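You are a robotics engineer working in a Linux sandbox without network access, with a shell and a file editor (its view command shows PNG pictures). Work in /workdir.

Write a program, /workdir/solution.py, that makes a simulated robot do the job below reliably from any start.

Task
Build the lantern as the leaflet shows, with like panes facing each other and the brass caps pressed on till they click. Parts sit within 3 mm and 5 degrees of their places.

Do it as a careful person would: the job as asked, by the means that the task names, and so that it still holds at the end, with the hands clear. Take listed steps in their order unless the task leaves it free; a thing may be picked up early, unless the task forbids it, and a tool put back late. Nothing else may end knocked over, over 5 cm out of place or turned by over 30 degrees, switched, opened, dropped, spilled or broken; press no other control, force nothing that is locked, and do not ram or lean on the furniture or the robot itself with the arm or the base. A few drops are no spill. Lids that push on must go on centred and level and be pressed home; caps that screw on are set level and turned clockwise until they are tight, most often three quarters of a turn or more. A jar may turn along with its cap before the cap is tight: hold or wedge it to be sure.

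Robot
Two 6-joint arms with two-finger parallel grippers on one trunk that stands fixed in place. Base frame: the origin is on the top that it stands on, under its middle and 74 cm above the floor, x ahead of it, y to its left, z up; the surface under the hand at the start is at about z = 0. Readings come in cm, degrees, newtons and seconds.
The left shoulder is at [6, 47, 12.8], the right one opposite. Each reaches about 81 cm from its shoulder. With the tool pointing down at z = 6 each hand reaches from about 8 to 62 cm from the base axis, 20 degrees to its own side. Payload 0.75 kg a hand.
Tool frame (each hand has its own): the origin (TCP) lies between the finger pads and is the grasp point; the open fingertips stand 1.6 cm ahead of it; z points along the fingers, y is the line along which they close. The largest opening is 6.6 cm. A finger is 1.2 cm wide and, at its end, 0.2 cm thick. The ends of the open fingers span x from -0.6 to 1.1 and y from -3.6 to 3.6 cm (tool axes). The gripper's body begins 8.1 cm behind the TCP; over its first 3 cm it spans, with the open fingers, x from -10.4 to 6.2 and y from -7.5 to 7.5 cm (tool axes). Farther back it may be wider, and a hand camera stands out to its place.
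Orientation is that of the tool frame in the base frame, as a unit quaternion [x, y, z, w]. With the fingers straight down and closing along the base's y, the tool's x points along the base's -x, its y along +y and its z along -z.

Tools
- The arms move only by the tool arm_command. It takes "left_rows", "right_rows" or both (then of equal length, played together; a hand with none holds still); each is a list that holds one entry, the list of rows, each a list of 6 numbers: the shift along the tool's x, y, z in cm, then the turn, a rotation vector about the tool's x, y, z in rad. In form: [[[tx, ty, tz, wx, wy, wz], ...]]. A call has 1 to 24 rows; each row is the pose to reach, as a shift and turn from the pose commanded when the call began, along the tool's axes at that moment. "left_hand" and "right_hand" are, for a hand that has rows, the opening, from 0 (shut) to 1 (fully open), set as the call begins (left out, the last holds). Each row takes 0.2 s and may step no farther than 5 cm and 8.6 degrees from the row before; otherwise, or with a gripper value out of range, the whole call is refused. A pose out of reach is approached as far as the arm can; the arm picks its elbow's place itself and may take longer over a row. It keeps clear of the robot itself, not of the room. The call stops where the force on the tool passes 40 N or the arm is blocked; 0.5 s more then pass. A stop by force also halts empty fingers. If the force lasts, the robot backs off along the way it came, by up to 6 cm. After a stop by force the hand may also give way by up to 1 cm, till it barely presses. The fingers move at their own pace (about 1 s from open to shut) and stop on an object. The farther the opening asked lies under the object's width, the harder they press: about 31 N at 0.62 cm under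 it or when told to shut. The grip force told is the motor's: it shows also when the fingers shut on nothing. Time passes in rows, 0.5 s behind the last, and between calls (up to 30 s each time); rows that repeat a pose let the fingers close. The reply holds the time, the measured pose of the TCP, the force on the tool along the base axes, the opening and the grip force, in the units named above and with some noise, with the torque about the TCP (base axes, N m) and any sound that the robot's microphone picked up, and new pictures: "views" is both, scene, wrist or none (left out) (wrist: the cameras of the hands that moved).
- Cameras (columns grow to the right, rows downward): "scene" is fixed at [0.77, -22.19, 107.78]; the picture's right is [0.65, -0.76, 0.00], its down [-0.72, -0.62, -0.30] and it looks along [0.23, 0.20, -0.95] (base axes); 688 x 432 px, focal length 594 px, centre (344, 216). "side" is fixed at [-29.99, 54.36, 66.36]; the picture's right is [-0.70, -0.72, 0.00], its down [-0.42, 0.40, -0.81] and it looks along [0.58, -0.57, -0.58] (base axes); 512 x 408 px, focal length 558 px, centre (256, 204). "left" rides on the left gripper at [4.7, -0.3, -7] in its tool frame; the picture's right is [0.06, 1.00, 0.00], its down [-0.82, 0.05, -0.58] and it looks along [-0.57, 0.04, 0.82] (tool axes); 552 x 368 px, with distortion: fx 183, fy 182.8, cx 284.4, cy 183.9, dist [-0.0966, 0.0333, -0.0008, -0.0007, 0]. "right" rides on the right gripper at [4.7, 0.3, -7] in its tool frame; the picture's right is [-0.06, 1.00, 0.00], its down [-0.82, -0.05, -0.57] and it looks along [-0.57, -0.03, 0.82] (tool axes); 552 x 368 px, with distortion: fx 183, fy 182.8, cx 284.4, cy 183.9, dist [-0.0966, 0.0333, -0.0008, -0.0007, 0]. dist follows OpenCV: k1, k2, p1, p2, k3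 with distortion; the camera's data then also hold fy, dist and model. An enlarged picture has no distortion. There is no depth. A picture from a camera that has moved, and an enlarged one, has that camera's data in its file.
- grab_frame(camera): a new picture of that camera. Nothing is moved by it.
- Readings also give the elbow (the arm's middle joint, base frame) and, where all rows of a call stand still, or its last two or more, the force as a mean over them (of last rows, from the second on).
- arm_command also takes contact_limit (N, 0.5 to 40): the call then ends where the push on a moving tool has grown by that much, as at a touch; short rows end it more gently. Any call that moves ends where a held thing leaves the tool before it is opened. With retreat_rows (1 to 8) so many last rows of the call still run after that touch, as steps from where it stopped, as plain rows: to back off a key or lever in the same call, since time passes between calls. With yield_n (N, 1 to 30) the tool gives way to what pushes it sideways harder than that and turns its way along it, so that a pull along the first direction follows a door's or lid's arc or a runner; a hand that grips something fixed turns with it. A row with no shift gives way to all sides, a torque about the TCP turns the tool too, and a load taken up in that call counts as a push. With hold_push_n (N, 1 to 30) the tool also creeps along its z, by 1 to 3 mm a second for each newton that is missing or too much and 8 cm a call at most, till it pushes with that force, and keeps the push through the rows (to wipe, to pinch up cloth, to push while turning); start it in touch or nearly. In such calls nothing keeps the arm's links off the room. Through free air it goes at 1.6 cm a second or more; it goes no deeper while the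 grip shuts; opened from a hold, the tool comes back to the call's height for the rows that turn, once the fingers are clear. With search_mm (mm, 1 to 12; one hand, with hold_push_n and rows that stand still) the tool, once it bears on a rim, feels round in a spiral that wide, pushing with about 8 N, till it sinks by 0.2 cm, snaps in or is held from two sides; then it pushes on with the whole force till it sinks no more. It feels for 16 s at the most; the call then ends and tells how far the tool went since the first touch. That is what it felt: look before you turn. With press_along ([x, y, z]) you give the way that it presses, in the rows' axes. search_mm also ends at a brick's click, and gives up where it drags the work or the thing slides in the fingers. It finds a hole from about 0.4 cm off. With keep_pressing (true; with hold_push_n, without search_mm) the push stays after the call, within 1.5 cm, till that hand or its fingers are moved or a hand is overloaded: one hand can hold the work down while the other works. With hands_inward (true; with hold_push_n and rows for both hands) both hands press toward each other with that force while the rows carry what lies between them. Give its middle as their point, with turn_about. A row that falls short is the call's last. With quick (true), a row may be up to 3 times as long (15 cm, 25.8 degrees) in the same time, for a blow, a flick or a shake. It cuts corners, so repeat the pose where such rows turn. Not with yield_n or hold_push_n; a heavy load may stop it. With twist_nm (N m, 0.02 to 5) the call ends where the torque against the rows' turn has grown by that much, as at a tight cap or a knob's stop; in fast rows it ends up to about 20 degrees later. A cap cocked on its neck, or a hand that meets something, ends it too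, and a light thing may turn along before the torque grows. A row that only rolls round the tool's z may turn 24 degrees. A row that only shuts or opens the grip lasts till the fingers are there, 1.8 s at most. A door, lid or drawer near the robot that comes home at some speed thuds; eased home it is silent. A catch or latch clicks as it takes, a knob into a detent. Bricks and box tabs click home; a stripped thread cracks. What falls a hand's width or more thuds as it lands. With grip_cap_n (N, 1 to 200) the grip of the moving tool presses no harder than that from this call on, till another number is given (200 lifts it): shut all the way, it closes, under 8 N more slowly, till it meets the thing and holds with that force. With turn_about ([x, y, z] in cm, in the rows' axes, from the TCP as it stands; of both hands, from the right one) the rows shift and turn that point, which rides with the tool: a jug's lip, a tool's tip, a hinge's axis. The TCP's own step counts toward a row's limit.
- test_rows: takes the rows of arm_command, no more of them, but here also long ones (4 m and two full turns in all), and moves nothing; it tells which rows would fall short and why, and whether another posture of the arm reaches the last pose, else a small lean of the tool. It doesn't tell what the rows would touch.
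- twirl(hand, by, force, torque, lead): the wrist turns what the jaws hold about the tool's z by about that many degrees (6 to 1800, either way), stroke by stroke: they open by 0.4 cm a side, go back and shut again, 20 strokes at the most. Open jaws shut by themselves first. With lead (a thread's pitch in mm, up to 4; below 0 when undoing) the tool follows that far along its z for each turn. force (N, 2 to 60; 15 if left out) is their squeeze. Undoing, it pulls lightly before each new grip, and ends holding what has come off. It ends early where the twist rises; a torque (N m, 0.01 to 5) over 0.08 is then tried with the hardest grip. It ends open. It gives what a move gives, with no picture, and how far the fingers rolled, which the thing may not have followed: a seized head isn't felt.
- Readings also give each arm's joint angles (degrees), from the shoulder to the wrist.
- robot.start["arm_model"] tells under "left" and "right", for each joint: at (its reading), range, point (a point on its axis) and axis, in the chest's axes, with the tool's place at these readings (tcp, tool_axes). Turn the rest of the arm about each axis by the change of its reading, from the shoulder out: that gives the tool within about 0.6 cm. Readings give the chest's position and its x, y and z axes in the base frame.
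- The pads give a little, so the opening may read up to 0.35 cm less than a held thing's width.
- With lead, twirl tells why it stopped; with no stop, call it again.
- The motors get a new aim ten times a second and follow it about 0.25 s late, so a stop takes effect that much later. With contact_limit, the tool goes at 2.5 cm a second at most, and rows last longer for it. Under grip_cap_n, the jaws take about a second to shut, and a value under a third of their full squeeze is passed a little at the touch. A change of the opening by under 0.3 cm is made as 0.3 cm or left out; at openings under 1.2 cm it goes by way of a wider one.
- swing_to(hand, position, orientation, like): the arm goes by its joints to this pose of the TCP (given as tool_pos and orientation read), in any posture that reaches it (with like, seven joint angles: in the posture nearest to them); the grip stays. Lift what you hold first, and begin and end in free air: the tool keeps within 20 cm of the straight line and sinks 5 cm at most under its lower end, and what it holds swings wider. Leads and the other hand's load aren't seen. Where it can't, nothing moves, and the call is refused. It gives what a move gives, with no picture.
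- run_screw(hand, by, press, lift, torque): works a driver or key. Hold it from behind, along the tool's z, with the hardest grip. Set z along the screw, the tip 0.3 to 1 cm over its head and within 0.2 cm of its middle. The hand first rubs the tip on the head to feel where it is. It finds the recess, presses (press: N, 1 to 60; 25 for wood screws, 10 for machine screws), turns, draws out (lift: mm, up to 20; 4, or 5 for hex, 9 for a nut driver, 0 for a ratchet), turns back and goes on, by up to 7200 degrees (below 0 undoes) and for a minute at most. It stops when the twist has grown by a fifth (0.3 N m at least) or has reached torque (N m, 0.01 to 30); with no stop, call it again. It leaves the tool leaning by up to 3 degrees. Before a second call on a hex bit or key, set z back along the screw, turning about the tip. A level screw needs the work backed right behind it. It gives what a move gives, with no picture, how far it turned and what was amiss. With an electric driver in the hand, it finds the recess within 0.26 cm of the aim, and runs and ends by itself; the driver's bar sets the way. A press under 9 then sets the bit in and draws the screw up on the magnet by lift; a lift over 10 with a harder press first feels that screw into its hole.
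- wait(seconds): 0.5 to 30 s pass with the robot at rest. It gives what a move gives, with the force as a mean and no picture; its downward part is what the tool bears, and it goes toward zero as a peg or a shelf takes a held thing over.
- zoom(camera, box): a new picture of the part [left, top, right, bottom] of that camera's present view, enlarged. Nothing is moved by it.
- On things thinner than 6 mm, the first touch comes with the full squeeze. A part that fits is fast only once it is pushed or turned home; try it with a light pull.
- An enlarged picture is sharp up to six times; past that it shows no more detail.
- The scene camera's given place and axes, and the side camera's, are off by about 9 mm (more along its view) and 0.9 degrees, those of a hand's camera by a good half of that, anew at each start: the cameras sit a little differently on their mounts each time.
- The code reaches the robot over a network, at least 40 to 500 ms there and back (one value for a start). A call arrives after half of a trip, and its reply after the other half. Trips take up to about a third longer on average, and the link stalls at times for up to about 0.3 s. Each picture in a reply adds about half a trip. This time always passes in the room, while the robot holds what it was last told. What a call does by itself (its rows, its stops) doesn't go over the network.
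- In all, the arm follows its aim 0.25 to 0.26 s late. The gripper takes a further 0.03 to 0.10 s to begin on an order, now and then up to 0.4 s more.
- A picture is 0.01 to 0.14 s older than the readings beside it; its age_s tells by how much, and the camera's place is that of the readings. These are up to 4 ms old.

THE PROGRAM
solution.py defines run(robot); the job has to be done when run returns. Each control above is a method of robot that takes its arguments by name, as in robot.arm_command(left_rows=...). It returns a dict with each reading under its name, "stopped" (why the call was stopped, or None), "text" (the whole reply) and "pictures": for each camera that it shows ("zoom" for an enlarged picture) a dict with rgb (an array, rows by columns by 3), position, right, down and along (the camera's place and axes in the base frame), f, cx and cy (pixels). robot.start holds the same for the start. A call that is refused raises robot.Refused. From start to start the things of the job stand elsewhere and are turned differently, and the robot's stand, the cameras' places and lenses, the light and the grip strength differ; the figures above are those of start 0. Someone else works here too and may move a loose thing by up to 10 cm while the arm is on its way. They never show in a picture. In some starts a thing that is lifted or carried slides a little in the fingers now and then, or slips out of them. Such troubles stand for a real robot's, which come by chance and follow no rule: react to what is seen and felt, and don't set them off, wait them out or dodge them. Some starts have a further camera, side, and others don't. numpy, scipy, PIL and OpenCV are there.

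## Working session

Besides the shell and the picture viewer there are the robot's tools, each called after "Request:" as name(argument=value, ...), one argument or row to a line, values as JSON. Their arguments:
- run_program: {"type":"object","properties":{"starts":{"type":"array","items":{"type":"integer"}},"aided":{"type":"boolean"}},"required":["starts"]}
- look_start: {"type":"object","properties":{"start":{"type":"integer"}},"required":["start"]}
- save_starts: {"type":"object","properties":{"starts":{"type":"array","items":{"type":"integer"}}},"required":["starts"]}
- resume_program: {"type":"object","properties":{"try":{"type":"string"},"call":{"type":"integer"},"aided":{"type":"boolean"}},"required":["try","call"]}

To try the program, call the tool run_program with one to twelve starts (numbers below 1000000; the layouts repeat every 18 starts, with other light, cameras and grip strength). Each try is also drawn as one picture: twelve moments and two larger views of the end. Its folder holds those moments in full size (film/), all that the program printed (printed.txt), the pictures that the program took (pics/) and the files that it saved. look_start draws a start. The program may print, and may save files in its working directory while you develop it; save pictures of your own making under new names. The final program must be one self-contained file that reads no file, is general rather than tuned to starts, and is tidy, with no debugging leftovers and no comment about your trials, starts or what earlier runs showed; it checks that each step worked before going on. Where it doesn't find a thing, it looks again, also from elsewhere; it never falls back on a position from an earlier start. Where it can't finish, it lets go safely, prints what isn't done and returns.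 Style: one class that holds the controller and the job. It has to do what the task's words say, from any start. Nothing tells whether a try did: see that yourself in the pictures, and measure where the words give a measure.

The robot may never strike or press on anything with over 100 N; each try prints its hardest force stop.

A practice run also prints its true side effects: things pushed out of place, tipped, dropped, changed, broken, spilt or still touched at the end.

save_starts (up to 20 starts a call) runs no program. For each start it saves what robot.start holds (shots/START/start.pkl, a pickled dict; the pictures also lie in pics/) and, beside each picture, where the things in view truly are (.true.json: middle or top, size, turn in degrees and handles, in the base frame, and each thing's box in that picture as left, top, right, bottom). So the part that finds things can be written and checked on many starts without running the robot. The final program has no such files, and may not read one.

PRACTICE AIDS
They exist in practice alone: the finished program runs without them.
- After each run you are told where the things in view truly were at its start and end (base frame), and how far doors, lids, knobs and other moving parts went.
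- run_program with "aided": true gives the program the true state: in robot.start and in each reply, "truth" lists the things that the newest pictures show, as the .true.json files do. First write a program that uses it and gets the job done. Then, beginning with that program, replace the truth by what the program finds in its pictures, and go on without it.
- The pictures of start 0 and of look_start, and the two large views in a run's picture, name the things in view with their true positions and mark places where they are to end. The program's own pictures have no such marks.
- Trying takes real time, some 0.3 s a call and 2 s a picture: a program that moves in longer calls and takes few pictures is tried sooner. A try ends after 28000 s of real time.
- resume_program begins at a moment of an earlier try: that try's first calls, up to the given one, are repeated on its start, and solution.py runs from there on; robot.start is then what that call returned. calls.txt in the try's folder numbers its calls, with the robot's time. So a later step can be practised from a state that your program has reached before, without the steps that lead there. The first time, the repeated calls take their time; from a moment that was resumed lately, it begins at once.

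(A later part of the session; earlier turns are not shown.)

```bash
cd /workdir; cat src/g_finding.py src/h_planning.py
```

```text
    # ------------------------------------------------------------ finding parts

    def tint_map(self, view, tint):
        return tinted(view, tint, np.median(self.board_colours.get(view.name) or self.board_colours["scene"], 0))

    def tint_share(self, part, views, tint=None):
        """The share of the part's telling points that show its tint."""
        points, found = apply(part.T, LOOKS[part.kind].points), [[]]
        for view in views if tint or part.tint else ():
            shown = in_picture(view, points) & ~unseen(view, points, self.without(part))
            column, row = project(view, points[shown]).astype(int).T
            found.append(self.tint_map(view, tint or part.tint)[row, column])
        found = np.concatenate(found)
        return found.sum() / (len(found) + 1)

    def overviews(self):
        """Fresh pictures of the table: from the fixed cameras first, then from hands that go round it."""
        for arm in self.arms:
            self.travel(arm, self.home(arm), opening=FULL_OPENING)
        fields = [np.array(list(itertools.product((-30, 25), (y - 17, y + 17), (2,)))) for y in (-38, -8, 22)]
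        views = [self.look(name, field) for name in self.cameras for field in fields]
        for view in views:
            self.measure([view], [])
        yield views
        for places in (((11, 0), (-14, 5), (15, 26), (-12, 30)), ((0, 0), (0, 14), (5, 42), (-22, 18), (-24, -6))):
            views = []
            for arm in self.arms:
                for x, y in places:
                    views += self.survey(arm, (x, -arm.side * y))
                self.travel(arm, self.home(arm))
            yield views

    def traces(self, part, views):
        """Places where the part's tint shows and nothing that is known explains it, the clearest first."""
        corner, cell, areas = np.array([-40.0, -70.0]), 0.5, np.zeros((150, 260), np.float32)
        height = 3.0 if part.kind in ("candle", "lid") else 1.0
        colourful = [b for b in self.bodies if b.kind not in FLOORS]
        for view in views:
            uv = 2 * np.argwhere(self.tint_map(view, part.tint)[::2, ::2])[:, ::-1]
            stride = len(uv) // 4000 + 1
            rays = np.c_[(uv[::stride] - view.centre) / view.f, np.ones(len(uv[::stride]))] @ view.T[:3, :3].T
            rays = rays[unit(rays)[:, 2] < -0.45]
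            rays = rays[~hidden(view.T[:3, 3], view.T[:3, 3] - rays * view.T[2, 3] / rays[:, 2:], colourful, 0.5)]
            seen = np.zeros_like(areas)
            for level in {BOARD_TOP / 2, 3.6, self.frame.T[2, 3] + FRAME_HEIGHT if self.frame.placed else 3.6}:
                depth = (level + height - view.T[2, 3]) / rays[:, 2]
                points = view.T[:3, 3] + depth[:, None] * rays
                index = np.floor((points[:, :2] - corner) / cell).astype(int)
                keep = np.flatnonzero((depth > 5) & ((index >= 0) & (index < areas.shape)).all(1))
                keep = keep[abs(floor_under(points[keep], self.bodies) - level) < 1]
                keep = keep[~unseen(view, points[keep], self.bodies)]
                np.add.at(seen, tuple(index[keep].T), stride * (2 * depth[keep] / view.f) ** 2)
            areas += cv2.GaussianBlur(np.minimum(seen, 0.5), (0, 0), 3 if part.kind in ("candle", "pane") else 1.5)
        places = []
        while len(places) < 5 and areas.max() > 0.025:
            i, j = np.unravel_index(areas.argmax(), areas.shape)
            places.append(corner + (np.array([i, j]) + 0.5) * cell)
            cv2.circle(areas, (int(j), int(i)), 6, 0, -1)
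        return places

    def silhouettes(self, pane, views, place):
        """The poses near a place in which a pane best covers what shows of its tint."""
        others, charts = [b for b in self.without(pane) if b.kind not in ("table", "board", "robot")], []
        for view in views:
            found = self.tint_map(view, pane.tint)[2::4, 2::4]
            uv = 4 * np.argwhere(found | True)[:, ::-1] + 2
            rays = np.c_[(uv - view.centre) / view.f, np.ones(len(uv))] @ view.T[:3, :3].T
            far = view.T[:3, 3] + rays * (view.T[2, 3] - 0.5) / np.maximum(-rays[:, 2:], 0.2)
            chart = np.where(found.ravel(), 1, 0.7 * (unseen(view, far, others) - 1))
            chart[hidden(view.T[:3, 3], far, [b for b in others if b.tint == pane.tint], 0.3)] = 0
            charts.append((view, chart.reshape(found.shape) * ((view.T[:3, 3] - (*place, 5)) ** 2).sum()))
        starts = [pose(spin(2, heading) @ spin(0, tilt), (*place, 5)) @ at(0, 0, -PANE_HEIGHT / 2)
                  for heading in SQUARE for tilt in (30, 90)]
        for doubt in (spread(2.5, 25), spread(0.6, 6)):
            fits = sorted((search_silhouette(charts, T, doubt, self.rng) for T in starts), key=lambda fit: -fit[1])
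            starts = [T @ flip(turn) for T, _ in fits[:3] for turn in (0, 90)]
        return [T if T[2, 2] > 0 else T @ flip(180) for T, _ in fits[:4]]

    def outlines(self, part, views):
        """For a part without a tint of its own: the place near its last one where its edges fit best."""
        last = part.T
        guesses = [T for step in itertools.product((-8, -4, 0, 4, 8), repeat=2)
                   for T in self.resting(part, last[:2, 3] + step)[:1]]
        self.likeliest(part, views, guesses, spread((2, 2, 0.4), (2, 2, 25)))
        found, part.T = part.T, last
        return [found]

    def resting(self, part, place):
        """The poses in which a part may lie with its telling points at the place."""
        looks, poses = LOOKS[part.kind], []
        for tilt in looks.tilts:
            for heading in range(0, 360 if tilt or part.kind not in ROUND else 1, 30):
                R = spin(2, heading) @ spin(0, tilt)
                T = pose(R, np.r_[place, 40] - R @ looks.points.mean(0))
                points = apply(T, part.shape.points)
                floor = floor_under(points, [b for b in self.bodies if b.kind in FLOORS])
                levels = np.percentile(floor, (15, 85), method="nearest")
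                poses += [shifted(T, (level - points[:, 2].min()) * UP) for level in levels[int(np.ptp(levels) < 0.5):]]
        return poses

    def likeliest(self, part, views, guesses, doubt):
        """Gives the part the pose that fits best, starting from each guess. Tells how well it fits."""
        steady = [Record(**{**vars(view), "prior": view.T, "covariance": view.fitted,
                            "blockers": view.blockers + self.without(part)}) for view in views]
        results = []
        for T in guesses:
            part.T = part.prior = T
            part.covariance = about(doubt, -T[:3, :3] @ LOOKS[part.kind].points.mean(0))
            part.T = nudged(T, search_edges(self.edge_groups(views, [part], 7), T[:3, 3], part.covariance, self.rng))
            for view, original in zip(steady, views):
                view.T = original.T
            adjust(steady, [part], [part], (3, 2, 1.5, 1.2))
            gap = least_gap([part], self.without(part), 2.0)
            seated = any(np.linalg.norm((part.T - seat)[:3, 3]) < 0.6 for seat in part.haunts)
            afloat = 0 if seated else max(gap - 0.3, -gap - (0.9 if part.kind == "pane" else 0.3), 0)
            results.append((part.match * min(part.count / 30, 1) + 0.3 * (self.tint_share(part, views) - afloat), part.T))
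        score, part.T = max(results, key=lambda result: result[0])
        return score

    def examine(self, part, guesses, doubt, bar, again=True):
        """Looks from two sides for the part in one of these poses. Tells whether it fits better than the bar."""
        points = np.vstack([apply(T, part.shape.points[::len(part.shape.points) // 12]) for T in guesses])
        middle, margin = points.mean(0), 4.0 if part.kind == "pane" else 1.5
        frame = np.array(list(itertools.product(*zip(points.min(0) - margin, points.max(0) + margin))))
        sights = (points + middle) / 2
        views = self.pictures_of(sights, frame, self.cameras)
        self.bodies.append(part)
        part.T = guesses[0]
        for arm in sorted(self.arms, key=lambda arm: arm.side * middle[1]) * 2:
            if sum(view.name in HANDS for view in views) == 0 or len(views) < 2:
                if self.post_hand(arm, sights, views[-1].T[:3, 3] if views else middle, (30, 42, 55), without=part):
                    views.append(self.look(arm.name, frame + 2 * np.sign(frame - middle)))
        self.bodies = self.without(part)
        if not views:
            return False
        self.measure(views, [])
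        if part.kind == "pane":
            guesses, doubt = guesses + self.silhouettes(part, views, middle[:2]), spread(0.7, 7)
        self.bodies.append(part)
        self.likeliest(part, views, guesses, doubt)
        score = self.likeliest(part, views, [part.T], spread(0.15, 4))
        framed = np.mean([in_picture(view, apply(part.T, part.shape.points)).mean() for view in views]) > 0.9
        part.lost = score < (bar if part.tint else 0.45) or again and not framed
        if part.lost:
            self.bodies = self.without(part)
        return not part.lost or again and not framed and score > 0.35 and self.examine(part, [part.T], doubt, bar, False)

    def search(self, part, guesses=(), views=()):
        """Looks for a part where it is likely to be, then all over the table. Tells whether it was found."""
        self.bodies = self.without(part)
        if any(self.examine(part, [T], spread((0.3, 0.3, 0.2), 3), 0.65) for T in guesses):
            return True
        for pictures, bar in zip(itertools.chain([views], self.overviews()), (0.65, 0.6, 0.5, 0.45)):
            if part.kind == "pane":
                trials = (self.silhouettes(part, pictures, place)[:1] for place in self.traces(part, pictures))
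            elif part.tint:
                trials = (self.resting(part, place) for place in self.traces(part, pictures))
            else:
                trials = [self.outlines(part, pictures)] if pictures else []
            if any(self.examine(part, poses, spread((0.6, 0.6, 0.3), (7, 7, 12)), bar) for poses in trials):
                return True
        return False

    # ------------------------------------------------------------ planning

    def grasps(self, part):
        """Tool poses in the part's frame, how awkward each is, and by how much the tool comes in askew.

        A fallen pane can be taken with the tool steeper than the pane is: one finger goes under its
        edge, and the pane swings up into the grip.
        """
        handling = HANDLING[part.kind]
        up = part.T[2, :3]
        downhill = np.degrees(np.arctan2(-up[1], -up[0]))
        fallen = up[2] < (0.98 if part.kind == "pane" else 0.7)
        anyhow = downhill + (np.array([0, -10, 10]) if fallen else np.arange(0, 360, 15))
        leans = (0, 15, 28, 38, 46, 53, 60) + ((68, 78, 90, 100, 112, 125) if fallen else ())
        options = []
        for point, azimuths in handling.pads:
            for azimuth, lean, roll in itertools.product(azimuths or anyhow, leans, (0, 180)):
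                G = pose(leaning(azimuth, lean, roll), point) @ at(0, 0, -handling.ahead - 0.6 * (fallen and part.kind == "post"))
                at_edge = part.kind == "pane" and depth_outside(SHAPES["pane"].solids[0], point - 1.45 * G[:3, 2]) > 0
                cost = min(lean / 45, 1.4) ** 2 + 0.1 * np.hypot(*point[:2]) + 0.4 * abs(point[2] - FIRM_HOLD) * (point[2] > 5)
                options += [(G, cost + skew / 50, skew * np.sign(up @ G[:3, 1])) for skew in (0, 18, 32, 42)
                            if skew <= 50 * abs(up[1]) * at_edge and (lean or not roll)]
        return map(np.array, zip(*options))

    def stations(self, part, T, rise):
        """Tool poses round a grasp at T: the grasp itself, drawn back, and lifted."""
        lifted = T.copy()
        lifted[..., 2, 3] += rise
        return T, T @ at(0, 0, -HANDLING[part.kind].back), lifted

    def room(self, arm, part, T, rise, opening, things):
        """The least room that the hand has at a grasp's stations; fingers may come closer."""
        gap = 2.0
        grasp, back, lifted = self.stations(part, T, rise)
        for station in (grasp, back, (grasp + back) / 2, lifted):
            parts = self.arm_bodies(arm, self.solve(arm, station), opening)
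            gap = least_gap(parts[4:], things, gap - 0.7) + 0.7
            gap = least_gap(parts[2:4], things, gap)
            gap = least_gap(parts[3:4], parts[:2], gap + 2) - 2
            gap = min(gap, max(self.room_at_foot(arm, parts[3:], 5.0) - 2.5, 0.8))
            if gap < 0.75:
                break
        return gap

    def plan(self, part, goals, rise, start=None):
        """The best arm and grasp to take the part to one of the goals, which it comes down on from `rise` above."""
        handling = HANDLING[part.kind]
        start = part.T if start is None else start
        grasps, awkwardness, angles = self.grasps(Record(kind=part.kind, T=start))
        skews = stack_poses(spin(0, angles), 1.2 * UP) @ at(0, 0, -1.2)
        picks, puts = start @ grasps @ skews, np.array(goals)[:, None] @ grasps
        lifts = min(handling.sink, 2.0) + 1.5 + abs(angles) / 6
        things, options = self.without(part), []
        for side, (y, z) in itertools.product((-1, 1), ((handling.wide / 2, 1.5), (7.5, -7.5))):
            points = picks[:, :3] @ (0, side * y, z, 1)
            awkwardness[points[:, 2] < floor_under(points + 3 * UP, [b for b in things if b.kind in ("board", "base")])] = np.inf
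        for arm in self.arms:
            costs = [np.max([strain(self.solve(arm, T)) for T in self.stations(part, poses, height)], 0)
                     for poses, height in ((picks, lifts), (puts, rise))]
            total = costs[0] + costs[1] + awkwardness
            for tried, grasp in part.misses:
                total += 0.8 * (tried is arm) * (np.linalg.norm(offset(grasps, grasp)[:, 3:], axis=1) < 0.5)
            options += [(total[k, g], arm, k, g) for k, g in np.argwhere(np.isfinite(total))]
        options.sort(key=lambda option: option[0])
        best, rooms = None, {}
        for cost, arm, k, g in options:
            if best and cost >= best.cost:
                break
            for T, height, opening in ((picks[g], lifts[g], handling.wide), (puts[k, g], rise, handling.loose)):
                key = arm.name, opening, T.round(2).tobytes()
                if key not in rooms:
                    rooms[key] = self.room(arm, part, T, height, opening, things)
                cost += 0.6 * (2 - rooms[key]) ** 2 if rooms[key] >= 0.75 else np.inf
                if cost == np.inf:
                    break
            if cost < (best.cost if best else np.inf):
                best = Record(cost=cost, arm=arm, start=start, grasp=grasps[g], skew=skews[g], goal=goals[k], lift=lifts[g])
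        if best and np.linalg.norm((best.goal - start)[:2, 3]) < 2:
            best.lift = max(best.lift, best.goal[2, 3] + rise - start[2, 3])
        return best

    def turns(self, part, T):
        """The poses in which the part would sit at T just as well."""
        step = 15 if part.kind in ROUND else {"post": 360, "pane": 180, "frame": 90}[part.kind]
        return [T @ at(0, 0, 0, yaw) for yaw in range(0, 360, step)]

    def post_hand(self, arm, points, other_eye, slants, coming=(), without=None):
        """Takes a free hand to where it sees the points from another side than the other eye does."""
        target = points.mean(0)
        options = np.vstack([arm.q, self.viewpoints(arm, target, (19, 25, 32), slants)])
        screens = self.without(without) + self.arm_bodies(self.other(arm))
        taken = unit(target - other_eye)
        scores, shares = [], {}
        for k, (q, T) in enumerate(zip(options, self.eye(arm, options, arm.calibration))):
            key = T[:3, 3].round(1).tobytes()
            if key not in shares:
                shares[key] = 1 - hidden(T[:3, 3], points, screens).mean()
            sight = target - T[:3, 3]
            useful = angle_between(sight, T[:3, :3] @ spin(0, 20)[:, 2]) < 22 and shares[key] > 0.1
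            scores.append(useful * (20 + 6 * shares[key] - np.linalg.norm(sight) / 14 - strain(q)
                                    - abs(angle_between(sight, -UP) - slants[1]) / 30 - 2 * (unit(sight) @ taken) ** 4
                                    - abs(q - arm.q).max() / 90 + 0.2 * (k == 0)))
        things = self.surroundings(arm) + list(coming)
        for k in np.argsort(np.nan_to_num(scores))[::-1][:150]:
            if scores[k] > 0 and self.clearance(arm, options[k], things, 3.0, FULL_OPENING) >= 3.0:
                if k == 0 or self.go_through(arm, self.route(arm, options[k], 2.5), FULL_OPENING):
                    return True
        return False

    def watch(self, arm, points, postures):
        """Posts the other hand where it sees the points, clear of the arm's coming postures."""
        other = self.other(arm)
        coming = [b for q in postures for b in self.arm_bodies(arm, q)]
        if not self.post_hand(other, points, self.camera(arm.name)[0][:3, 3], (45, 58, 70), coming, arm.held):
            if self.clearance(other, other.q, coming, 3.0) < 3.0:
                self.travel(other, self.home(other))

    def pictures_of(self, points, frame, names=None, without=None):
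        """Pictures that hold the frame, from the cameras that see a good part of the points."""
        views = []
        screens = self.without(without) + [b for arm in self.arms for b in self.arm_bodies(arm)]
        for name in (*HANDS, *self.cameras) if names is None else names:
            T, lens = self.camera(name)[0], self.lenses[name]
            probe = Record(T=T, f=lens["f"], centre=np.array([lens["cx"], lens["cy"]]),
                           size=np.array(lens["rgb"].shape[1::-1]))
            shown = in_picture(probe, points) & ~hidden(T[:3, 3], points, screens)
            if shown.mean() > (0.15 if name in HANDS else 0.5):
                views.append(self.look(name, frame))
        return views
```

```bash
cd /workdir; cat src/i_handling.py
```

```text
    # ------------------------------------------------------------ taking and putting

    def around(self, T, kind, margin):
        """The corners of a box round a part at T."""
        points = apply(T, SHAPES[kind].points)
        return np.array(list(itertools.product(*zip(points.min(0) - margin, points.max(0) + margin))))

    def without_spin(self, part, before):
        """A round part's turn about its own axis can't be seen; it keeps the one that it had."""
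        if part.kind in ROUND:
            turn = Rotation.align_vectors([part.T[:3, 2]], [before[:3, 2]])[0].as_matrix()
            part.T = pose(turn @ before[:3, :3], part.T[:3, 3])

    def inspect(self, arm, part):
        """Measures a part that lies ahead of the hand. Tells whether it is there."""
        before = part.T
        views = [self.look(arm.name, self.around(part.T, part.kind, 3.0))]
        shift, turn = ((0.3, 0.3, 0.05), 2) if part.kind in ROUND else ((0.15, 0.15, 0.03), (0.5, 0.5, 2))
        self.measure(views, [(part, spread(shift, turn))])
        self.without_spin(part, before)
        print("   inspect %s %.2f %.2f" % (part.kind, part.match, self.tint_share(part, views)))  #D
        if part.match + 0.3 * self.tint_share(part, views) < 0.45:
            part.T, part.lost = before, True
        return not part.lost

    def take(self, part, plan):
        """Grasps the part. Tells whether the hand has it."""
        arm, handling = plan.arm, HANDLING[part.kind]
        back, askew = at(0, 0, -handling.back), abs(plan.skew[1, 2])
        if not self.travel(arm, self.solve(arm, part.T @ plan.grasp @ plan.skew @ back), opening=handling.wide):
            return False
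        if not self.inspect(arm, part):
            return False
        T = part.T @ plan.grasp @ plan.skew
        self.settle(arm, T @ at(0, 0, 1.5 - handling.back), within=0.25, rounds=2)
        if self.settle(arm, T, within=0.12, rounds=3) < 0.5:
            self.set_fingers(arm, 0)
            print("   shut", arm.width)  #D
            if -0.5 < arm.width - handling.width < 0.3 + 2.5 * askew:
                arm.held, arm.grip = part, plan.skew @ inverse(self.tool(arm)) @ part.T
                arm.grip[1, 3] -= apply(arm.grip, apply(plan.grasp, (0, 0, handling.ahead)))[1]
                return True
            self.set_fingers(arm, handling.wide)
        self.glide(arm, self.tool(arm) @ back)
        part.lost = True
        return False

    def lift(self, arm, part, height):
        """Lifts the held part clear. If it slips out, the hand draws back."""
        if arm.held is part:
            self.glide(arm, shifted(self.tool(arm), height * UP), 0.5, touching=True)
        if arm.held is not part:
            self.set_fingers(arm, HANDLING[part.kind].wide)
            self.glide(arm, self.tool(arm) @ at(0, 0, -HANDLING[part.kind].back))
        return arm.held is part

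    def target_of(self, part, site):
        """The pose at the site that is nearest to the way in which the part is turned now."""
        T = site.where()
        if part.kind in ROUND:
            return pose(Rotation.align_vectors([T[:3, 2]], [part.T[:3, 2]])[0].as_matrix() @ part.T[:3, :3], T[:3, 3])
        return max(self.turns(part, T), key=lambda option: np.trace(option[:3, :3].T @ part.T[:3, :3]))

    def contact_points(self, part, goal, sink):
        """The part's lowest points as it is now, and where they will first touch."""
        points = part.shape.points
        points = points[points[:, 2] < points[:, 2].min() + 0.5]
        points = points[::max(1, len(points) // 24)]
        return np.vstack([apply(part.T, points), apply(goal, points) + (sink + 0.1) * UP])

    def sight(self, arm, site, slack):
        """Measures the held part, which may have slid, together with what it goes into."""
        part = arm.held
        points = self.contact_points(part, self.target_of(part, site), site.sink)
        frame = np.vstack([points + d for d in np.vstack([np.eye(3), -np.eye(3)]) * 2.5] + [self.tool(arm)[:3, 3]])
        views = self.pictures_of(np.vstack([points, apply(part.T, part.shape.points[::8])]), frame, without=part)
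        tool = self.tool(arm)
        best = Record(match=0.25, T=tool @ arm.grip)
        for slack in (slack, 0.6, 1.5) if views else ():
            part.T = before = tool @ arm.grip
            doubt = about(spread((slack, 0.1, slack), (1.0, 10 * slack, 1.0), tool[:3, :3]), (before - tool)[:3, 3])
            self.measure(views, [(part, doubt)] + site.doubts)
            self.without_spin(part, before)
            if part.match > best.match + 0.05:
                best = Record(match=part.match, T=part.T)
            if part.match > 0.5:
                break
        part.T, arm.grip = best.T, inverse(tool) @ best.T

    def height_over(self, part, site):
        return part.T[2, 3] - site.where()[2, 3]

    def put(self, arm, goal, site):
        """Brings the held part over its site, measures, and lowers it in. Tells whether it went in."""
        part, aside = arm.held, (0, 0)

        def tool_at(height):
            return shifted(self.target_of(part, site) @ inverse(arm.grip), (*aside, height))

        hover = self.solve(arm, shifted(goal @ inverse(arm.grip), site.rise * UP))
        if not any(arm.held is part and self.travel(arm, hover) for _ in range(2)) or arm.held is not part:
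            return False
        self.watch(arm, self.contact_points(part, goal, site.sink),
                   [self.solve(arm, T) for T in self.stations(part, tool_at(0), site.rise)])
        if arm.held is part:
            self.sight(arm, site, 0.3)
        for attempt, aside in enumerate([(0, 0), (0, 0)] + corner_places(0.1)):
            tip = apply(arm.grip, (0, 0, part.shape.points[:, 2].min()))
            if arm.held is part and attempt == 0:
                self.settle(arm, tool_at(site.rise - 0.4), tip, 0.15, 2)
            if arm.held is part:
                self.settle(arm, tool_at(site.sink + 0.7), tip, 0.12, 2)
            if arm.held is part:
                self.sight(arm, site, 0.1 if attempt == 0 else 0.2)
                self.settle(arm, tool_at(site.sink + 0.35), tip, 0.07, 4)
            if arm.held is part and self.lower(arm, site, tool_at):
                return True
            if arm.held is part:
                self.glide(arm, shifted(self.tool(arm), (site.sink + 0.9 - self.height_over(part, site)) * UP), touching=True)
        return False

    def lower(self, arm, site, tool_at):
        """Lowers the held part from just above its site, as long as it meets nothing. Tells whether it is down."""
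        part, depth = arm.held, min(site.sink + 0.15, 1.0)
        self.glide(arm, tool_at(site.sink - depth), 0.25, touching=True)
        print("   entered", offset(part.T, self.target_of(part, site))[:3] - site.sink * UP, arm.force)  #D
        if self.height_over(part, site) > site.sink - 0.5 * depth:
            return False
        for height in np.arange(-0.2, site.sink - depth, 3.3)[::-1]:
            if arm.held is part and self.height_over(part, site) < height + 4.3:
                self.glide(arm, tool_at(height), 0.7, touching=True)
        if arm.held is part and site.snaps:
            self.press(arm, apply(arm.grip, (0, 0, 0)), 0.3, 15)
            if self.snapped:
                return True
        if arm.held is part:
            self.sight(arm, site, 0.2)
        print("   down", offset(part.T, self.target_of(part, site))[:3], arm.force)  #D
        return arm.held is part and self.height_over(part, site) < min(site.sink - 0.6 * depth, 1.0)

    def let_go(self, arm):
        """Opens the fingers and draws them back from the part."""
        handling, arm.held = HANDLING[arm.held.kind], None
        self.follow(arm, [arm.q], touching=True)
        self.set_fingers(arm, handling.loose)
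        self.glide(arm, self.tool(arm) @ at(0, 0, -handling.back), 0.8)

    def put_back(self, arm):
        """Puts the held part down where it was taken from, or else where the hand has room for that."""
        part = arm.held
        for T in part.haunts[:1] + [turn for T in self.stopovers(part) for turn in self.turns(part, T)]:
            tool = T @ inverse(arm.grip)
            if strain(self.solve(arm, tool)) < np.inf and self.room(arm, part, tool, 3, arm.width, self.without(part)) > 0.4:
                part.haunts = [T]
                self.put(arm, T, self.site(part, T.copy, sink=RACK_DEPTH))
                break
        if arm.held:
            self.let_go(arm)

    def sits(self, part, site):
        """Looks at a part that has been let go. Tells whether it sits where it belongs."""
        goal = part.T = self.target_of(part, site)
        points = apply(goal, part.shape.points[::4])
        points = points[~hidden(goal[:3, 3] + 99 * UP, points, [self.base])]
        views = self.pictures_of(points, self.around(goal, part.kind, 2.5), without=part)
        self.measure(views, [(part, spread((0.1, 0.1, 0.3), (0.7, 0.7, 2)))] + site.doubts)
        self.without_spin(part, goal)
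        print("   sits", part.kind, "%.2f" % part.match, deg6(offset(part.T, self.target_of(part, site))))  #D
        part.lost = part.match < 0.4
        return not part.lost and self.is_at(part, site)

    def is_at(self, part, site):
        miss = offset(part.T, self.target_of(part, site))
        return np.linalg.norm(miss[:3]) < 0.28 and np.degrees(np.linalg.norm(miss[3:])) < 5

    def carry(self, part, plan, site):
        """One try at taking a part to a site. If it won't go in, it is put back."""
        arm = plan.arm
        part.misses.append((arm, plan.grasp))
        part.T, part.haunts, self.snapped = plan.start, [plan.start], False
        if not self.take(part, plan):
            return False
        seated = self.is_fast(arm) or self.lift(arm, part, plan.lift) and self.put(arm, plan.goal, site)
        if arm.held is part and not seated:
            self.put_back(arm)
        elif np.linalg.norm((part.T - plan.goal)[:2, 3]) < 2:
            part.haunts.insert(0, self.target_of(part, site))
        if arm.held is part:
            self.let_go(arm)
        if not (site.snaps and self.snapped):
            part.lost = not (seated and self.sits(part, site))
        if site.snaps and not self.snapped and not part.lost:
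            self.press_dome(part, site)
        if site.snaps and self.snapped:
            part.T, part.lost = self.target_of(part, site), False
        return self.snapped if site.snaps else not part.lost

    def stroke(self, arm, way):
        """Draws the fingertips along tool poses that lie just above a face, and lightly presses them on it."""
        handling = HANDLING["face"]
        tip, back = (0, 0, handling.ahead), at(0, 0, -handling.back)
        if self.travel(arm, self.solve(arm, way[0] @ back), 2.0, handling.wide):
            self.settle(arm, way[0], tip)
            goals = [shifted(T, -1.1 * UP) for T in way]
            if all(self.glide(arm, T, 0.3, touching=True) for T in goals[::2] + goals[-1:]):
                lag = (apply(way[-1], tip) - apply(self.tool(arm), tip)) * (1, 1, 0)
                print("   stroke", lag, apply(self.tool(arm), tip), arm.force)  #D
                self.glide(arm, shifted(goals[-1], lag), 0.3, touching=True)
            self.glide(arm, shifted(self.tool(arm), 1.5 * UP), 0.5, touching=True)
            self.glide(arm, self.tool(arm) @ back, touching=True)

    # ------------------------------------------------------------ snapping caps on

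    def press(self, arm, point, give, most):
        """Pushes straight down with this point of the tool, ever harder, till a snap is heard or it gives way."""
        levers = lever_arms(arm.side, arm.q, point) / 100
        rest, start = self.aims_for(arm, arm.q, np.sign(levers)), apply(self.tool(arm), point)[2]
        for force in range(6, most + 1, 3):
            print("   press", force, apply(self.tool(arm), point), arm.force)  #D
            if self.snapped or start - apply(self.tool(arm), point)[2] > give or np.linalg.norm(arm.force) > 28:
                break
            if not self.send(arm, rest + np.outer(force - np.array([2, 1, 0]), levers / STIFFNESS)):
                break
        self.follow(arm, [arm.q], touching=True)

    def press_dome(self, cap, site):
        """Where the grip slides before the cap snaps, the fingertips press on its dome."""
        plan = self.plan(Record(kind="dome", T=cap.T, misses=cap.misses), [cap.T], 0)
        if plan is None:
            return
        arm, handling = plan.arm, HANDLING["dome"]
        cap.misses.append((arm, plan.grasp))
        over, tip, back = self.target_of(cap, site) @ plan.grasp, (0, 0, handling.ahead), at(0, 0, -handling.back)
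        if self.travel(arm, self.solve(arm, over @ back), 2.0, handling.wide):
            self.settle(arm, over, tip, 0.08)
            self.glide(arm, shifted(over, -0.7 * UP), 0.2, touching=True)
            self.press(arm, tip, 0.8, 21)
            self.glide(arm, shifted(self.tool(arm), 1.0 * UP), 0.5, touching=True)
            self.glide(arm, self.tool(arm) @ back, touching=True)

    def is_fast(self, arm):
        """A snap may go unheard, so a cap on the frame is first tried with a light pull, which the frame would follow."""
        cap, frame, start = arm.held, self.frame.T, self.tool(arm)
        if cap.kind != "cap" or cap.T[2, 3] < BASE_HEIGHT + POST_HEIGHT:
            return False
        if not self.snapped:
            self.glide(arm, shifted(start, 0.9 * UP), 0.25, touching=True)
        if not self.snapped and arm.held is cap:
            self.frame.T = shifted(frame, 0.4 * UP)
            self.sight(arm, self.site(cap, cap.T.copy, [(self.frame, spread((0.06, 0.06, 0.4), (1.5, 1.5, 0.5)))]), 0.3)
            print("   pull", (self.tool(arm) - start)[2, 3], (inverse(self.frame.T) @ cap.T)[2, 3] - FRAME_HEIGHT, (self.frame.T - frame)[2, 3], self.frame.match)  #D
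            self.snapped = (inverse(self.frame.T) @ cap.T)[2, 3] < FRAME_HEIGHT + 0.55
            self.frame.T = frame
        if self.snapped:
            self.glide(arm, shifted(start, -0.2 * UP), 0.25, touching=True)
        return self.snapped
```

```bash
cd /workdir; cat src/j_job.py src/y_run.py x11.py x5.py
```

```text
    # ------------------------------------------------------------ getting a part to its site

    def site(self, part, where, doubts=(), sink=None, over=0.0, snaps=False):
        """A place for a part: its pose, what that depends on, and how high the part comes in."""
        sink = HANDLING[part.kind].sink if sink is None else sink
        return Record(where=where, doubts=list(doubts), sink=sink, rise=sink + over + 1.2, snaps=snaps)

    def plan_to(self, part, site, start=None):
        starts = [part.T if start is None else start]
        if part.kind == "pane" and starts[0][2, 2] < 0.7:
            starts.append(starts[0] @ flip(180))
        plans = [self.plan(part, self.turns(part, site.where()), site.rise, T) for T in starts]
        return min(filter(None, plans), key=lambda plan: plan.cost, default=None)

    def stopovers(self, part):
        """Free places where the part can be put down to be taken afresh, the handiest first."""
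        if part.kind == "post":
            poses = [T @ at(0, 0, 0, yaw) for T in POST_RACK for yaw in SQUARE]
        elif part.kind in ROUND:
            places = sorted(itertools.product(range(-22, 6, 2), range(-36, 37, 2)),
                            key=lambda p: np.hypot(p[0] + 6, abs(p[1]) - 20) + 0.1 * abs(p[1] - part.T[1, 3]))
            poses = [at(x, y, floor_under(np.array([[x, y, 2.0]]), self.bodies)[0]) for x, y in places]
        else:
            poses = PANE_RACK if part.kind == "pane" else [FRAME_REST]
        others, found = [b for b in self.without(part) if b.kind not in ("table", "board")], []
        for T in poses:
            body = Record(shape=part.shape, T=T)
            if part.kind in ROUND:
                floor = floor_under(apply(T, ring(part.shape.radius + 1.5, 3, sides=12)), self.bodies)
                if np.ptp(floor) > 0.05 or any(np.linalg.norm((T - F)[:3, 3]) < 7 for F in found + [part.T]):
                    continue
            if least_gap([body], others, 3.0) >= (3.0 if part.kind in ROUND else 0.5):
                found.append(T)
            if len(found) == (6 if part.kind in ROUND else 16):
                break
        return found

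    def rearrange(self, part, site, limit=np.inf):
        """Puts a part down from where it is easier to take to its site. Tells whether it tried."""
        stops = [self.site(part, T.copy, sink=RACK_DEPTH) for T in self.stopovers(part)]
        options = []
        for stop in stops:
            second = self.plan_to(part, site, stop.where())
            first = second and second.cost < limit and self.plan_to(part, stop)
            if first:
                options.append((first.cost + second.cost, first, stop))
        if not options and part.kind in ("cap", "candle") and part.T[2, 2] < 0.7:
            for stop, heading in itertools.product(stops[:3], (0, 45, -45)):
                lying = stop.where() @ at(0, 0, HANDLING[part.kind].width / 2, heading) @ pose(spin(1, -90))
                stop = self.site(part, lying.copy, sink=RACK_DEPTH)
                first = self.plan_to(part, stop)
                if first:
                    options.append((first.cost + abs(heading) / 90, first, stop))
        if options:
            _, plan, stop = min(options, key=lambda option: option[0])
            print("REARRANGE", part.kind, part.T[:3, 3], stop.where()[:3, 3], stop.where()[:3, 2], plan.arm.name, round(plan.cost, 2), plan.grasp[:3, 2].round(2))  #D
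            if self.carry(part, plan, stop):
                part.misses = []
        return bool(options)

    def slides(self, pane):
        """Ways in which a fallen pane could be slid till it juts out over an edge, the shortest first."""
        floors = [b for b in self.bodies if b.kind in FLOORS]
        others = self.without(pane, *floors)
        pads = np.array(list(itertools.product((-3.25, 3.25), (0,), (1.1, 5.2, 9.3))))
        room, ways = min(least_gap([pane], others, 0.8), 0.8) - 0.4, []
        for heading in spin(2, np.arange(0, 360, 30))[:, :, 0]:
            way = [pane.T]
            while len(way) < 16:
                T = let_down(pane.shape, shifted(way[-1], heading), floors)
                rise = (apply(T, pane.shape.centre) - apply(way[-1], pane.shape.centre))[2]
                if abs(rise) > 0.4 or least_gap([Record(shape=pane.shape, T=T)], others, 0.8) < room:
                    break
                way = way + [T]
                if len(way) > 2 and (apply(T, pads)[:, 2] - floor_under(apply(T, pads), floors)).max() > 1.5:
                    ways.append(way)
        return sorted(ways, key=len)

    def drag(self, pane):
        """Slides a fallen pane under the fingertips to where a finger gets under it. Tells whether it tried."""
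        face = pose(spin(0, -90 * np.sign(pane.T[2, 1])), pane.shape.centre)
        slots, options = [self.site(pane, T.copy, sink=RACK_DEPTH) for T in self.stopovers(pane)], []
        for way in self.slides(pane)[:60] if slots else ():
            plan = self.plan(Record(kind="face", T=pane.T @ face, misses=[]), [way[-1] @ face], 0)
            short = plan and self.plan_to(pane, slots[0], way[-2])
            second = short and self.plan_to(pane, slots[0], way[-1])
            if second:
                options.append((plan.cost + second.cost + len(way) / 10, plan, way))
            if len(options) == 4:
                break
        if options:
            _, plan, way = min(options, key=lambda option: option[0])
            print("DRAG", apply(pane.T, pane.shape.centre), apply(way[-1], pane.shape.centre), plan.arm.name, [round(o[0], 2) for o in options])  #D
            self.stroke(plan.arm, [T @ face @ plan.grasp for T in way])
            pane.lost, pane.haunts = True, [way[-1]]
        return bool(options)

    def fit(self, part, site):
        """Takes a part to its site, by way of another place if no single grasp will do."""
        for _ in range(8):
            if part.lost and not self.search(part, part.haunts):
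                return False
            if self.is_at(part, site) and not site.snaps:
                break
            plan = self.plan_to(part, site)
            print("FIT", part.kind, part.T[:3, 3], plan and (plan.arm.name, round(plan.cost, 2), plan.grasp[:3, 2].round(2), plan.grasp[:3, 0].round(2)))  #D
            if (plan is None or plan.cost > 4) and self.rearrange(part, site, plan.cost - 1.5 if plan else np.inf):
                continue
            if plan and self.carry(part, plan, site):
                break
            if not plan and not (part.kind == "pane" and self.drag(part)):
                part.lost, part.haunts = True, [part.T]
        else:
            return False
        part.placed, part.lost = True, False
        return True

    # ------------------------------------------------------------ the sites in the lantern

    def base_doubt(self):
        return [(self.base, spread((0.08, 0.08, 0.01), (0.03, 0.03, 0.5)))]

    def post_doubts(self, corners):
        return [(self.posts[corner], spread((0.04, 0.04, 0.02), (0.3, 0.3, 1.5))) for corner in corners]

    def frame_doubt(self):
        return [(self.frame, spread((0.06, 0.06, 0.03), (0.2, 0.2, 0.5)))]

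    def socket_site(self, post, corner):
        """A post's place, with its grooves facing its neighbours."""
        T = at(*POST_PITCH * np.array(corner), BASE_HEIGHT, 90 + 90 * CORNERS.index(corner))
        return self.site(post, lambda: self.base.T @ T, self.base_doubt(), over=0.8)

    def groove_site(self, pane, corners):
        posts = [self.posts[corner] for corner in corners]

        def where():
            ends = [apply(a.T, (0, 0, POST_HEIGHT)) + 0.8 * max(a.T[:3, 0], -a.T[:3, 1], key=(b.T - a.T)[:3, 3].dot)
                    for a, b in (posts, posts[::-1])]
            x, y, _ = ends[1] - ends[0]
            return at(*np.mean(ends, 0)[:2], self.base.T[2, 3] + BASE_HEIGHT, np.degrees(np.arctan2(y, x)))

        return self.site(pane, where, self.base_doubt() + self.post_doubts(corners), over=PIN_HEIGHT - 0.5)

    def pin_site(self, cap, corner):
        return self.site(cap, lambda: at(*apply(self.posts[corner].T, (0, 0, POST_HEIGHT + FRAME_HEIGHT))),
                         self.base_doubt() + self.frame_doubt() + self.post_doubts([corner]), snaps=True)

    # ------------------------------------------------------------ the leaflet's steps

    def get_ready(self):
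        """Finds the kit, calibrates both arms on it and finds the loose parts."""
        self.find_board()
        for arm in self.arms:
            self.take_aim(arm, arm.q + (0, -4, 0, 0, 0, 0))
        for arm in self.arms:
            self.travel(arm, self.home(arm), 5.0, FULL_OPENING)
        views = []
        for arm in self.arms:
            views += self.calibrate(arm)
            if len(arm.sightings) < 5:
                return False
            if arm is self.arms[0]:
                self.robot_pose[:] = self.robot_pose @ at(*arm.calibration[8:10], 0)
                arm.calibration[8:10] = 0
        views = [view for view in views if view.match > 0.5] + next(self.overviews())
        panes = sorted(self.all_of("pane"), key=lambda pane: self.tint_share(pane, views, "teal")
                       - self.tint_share(pane, views, "orange"))
        for pane, tint in zip(panes, ("orange", "orange", "teal", "teal")):
            pane.tint = tint
        for part in (self.lid, self.candle, *self.caps):
            self.search(part, views=views)
        return True

    def make_room(self):
        """Moves caps and lid away that could hardly be taken once the lantern stands."""
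        for part in (self.lid, *self.caps):
            if part.lost or np.linalg.norm((part.T - self.base.T)[:2, 3]) > 19:
                continue
            top = self.base.T @ at(0, 0, BASE_HEIGHT + POST_HEIGHT + FRAME_HEIGHT)
            site, now = self.site(part, top.copy), self.bodies
            self.bodies = [b for b in now if b.kind not in ("post", "pane", "frame")] + [new_part("lantern", self.base.T)]
            plan = self.plan_to(part, site)
            self.bodies = now
            print("ROOM", part.kind, part.T[:3, 3], plan and round(plan.cost, 2))  #D
            if plan is None or plan.cost > 2.5:
                self.rearrange(part, site)

    def put_candle(self):
        recess = at(0, 0, BASE_HEIGHT - RECESS_DEPTH)
        return self.fit(self.candle, self.site(self.candle, lambda: self.base.T @ recess, self.base_doubt()))

    def stand_posts(self):
        posts = self.all_of("post")
        for corner in ((1, -1), (-1, -1), (1, 1), (-1, 1)):
            self.make_room()
            plans = [(post, self.plan_to(post, self.socket_site(post, corner))) for post in posts if not post.placed]
            for post, _ in sorted(plans, key=lambda pair: pair[1].cost if pair[1] else 99 - pair[0].T[1, 3]):
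                if self.fit(post, self.socket_site(post, corner)):
                    self.posts[corner] = post
                    break
            else:
                return False
        return True

    def slide_in_panes(self):
        """Goes round the lantern with the two colours in turn. A pane that can't be had waits for the others."""
        sides = (((-1, 1), (1, 1)), ((1, -1), (1, 1)), ((-1, -1), (1, -1)), ((-1, -1), (-1, 1)))
        panes = sorted(self.all_of("pane"), key=lambda pane: -pane.T[1, 3])
        first, second = [[pane for pane in panes if (pane.tint == panes[0].tint) == like] for like in (True, False)]
        waiting = list(zip((first[0], second[0], first[1], second[1]), sides))
        for _ in range(2):
            waiting = [(pane, side) for pane, side in waiting if not self.fit(pane, self.groove_site(pane, side))]
        return not waiting

    def lay_frame(self):
        def where():
            middle = np.mean([apply(post.T, (0, 0, POST_HEIGHT + 1.5)) for post in self.posts.values()], 0)
            return pose(self.base.T[:3, :3], (*middle[:2], self.base.T[2, 3] + BASE_HEIGHT + POST_HEIGHT))

        return self.fit(self.frame, self.site(self.frame, where, self.base_doubt() + self.post_doubts(CORNERS)))

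    def press_on_caps(self):
        costs = {}
        for (k, cap), corner in itertools.product(enumerate(self.caps), CORNERS):
            plan = not cap.lost and self.plan_to(cap, self.pin_site(cap, corner))
            costs[k, corner] = min(plan.cost, 6) if plan else 6
        corners = min(itertools.permutations(CORNERS), key=lambda order: sum(costs[pair] for pair in enumerate(order)))
        return all([self.fit(self.caps[k], self.pin_site(self.caps[k], corner))
                    for k, corner in sorted(enumerate(corners), key=costs.get)])

    def put_lid(self):
        hole = at(0, 0, FRAME_HEIGHT - PLUG_HEIGHT)
        return self.fit(self.lid, self.site(self.lid, lambda: self.frame.T @ hole,
                                            self.base_doubt() + self.frame_doubt(), over=1.5))

    def build(self):
        steps = [("find the kit", self.get_ready), ("set the candle in the base", self.put_candle),
                 ("stand the posts", self.stand_posts), ("slide in the panes", self.slide_in_panes),
                 ("lay the top frame on", self.lay_frame), ("press the caps on", self.press_on_caps),
                 ("put the lid on", self.put_lid)]
        try:
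            while steps and steps[0][1]():
                steps.pop(0)
        except self.robot.Refused as refusal:
            print("The robot refused a call:", refusal)
        for arm in self.arms:
            if arm.held:
                self.put_back(arm)
            self.travel(arm, self.home(arm))
        print("Not done: " + ", ".join(name for name, _ in steps) + "." if steps else "The lantern is built.")


def run(robot):
    LanternBuilder(robot).build()
CFG = eval(open('/workdir/v/cfg').read())
SIDES = (((-1, 1), (1, 1)), ((1, -1), (1, 1)), ((-1, -1), (1, -1)), ((-1, -1), (-1, 1)))
def inject(me, drops):
    put = me.put
    def dropping(arm, goal, site):
        if drops and np.linalg.norm(goal[:2, 3]) < 9 and (step := drops.pop(0)):
            step = np.array(step, float); step[3:] = np.radians(step[3:]); part = arm.held
            me.glide(arm, nudged(me.tool(arm), step)); print('INJECT', part.T[:3, 3])
            me.set_fingers(arm, 5.0); arm.held, part.lost = None, True
            me.glide(arm, shifted(me.tool(arm), 3 * UP))
            return False
        return put(arm, goal, site)
    me.put = dropping
def job(me):
    inject(me, CFG.get('drops', []))
    if CFG['what'] == 'pane':
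        for _ in range(CFG.get('n', 1)):
            rest = sorted((p for p in me.all_of('pane') if not p.placed), key=lambda p: -p.T[1, 3])
            _print(me.fit(rest[0], me.groove_site(rest[0], SIDES[4 - len(rest)])))
    else: _print(getattr(me, CFG['what'])())
    for a in me.arms: me.travel(a, me.home(a))
    me.look('scene'); _print([(t['centre'], t['yaw'], t['tilt']) for t in DBG.truth or [] if CFG.get('show', 'pane') in t['name']])
def run(robot): guarded(robot, job, resumed(robot) or resumed_named(robot))
def run(robot): guarded(robot, lambda me: me.build())
```

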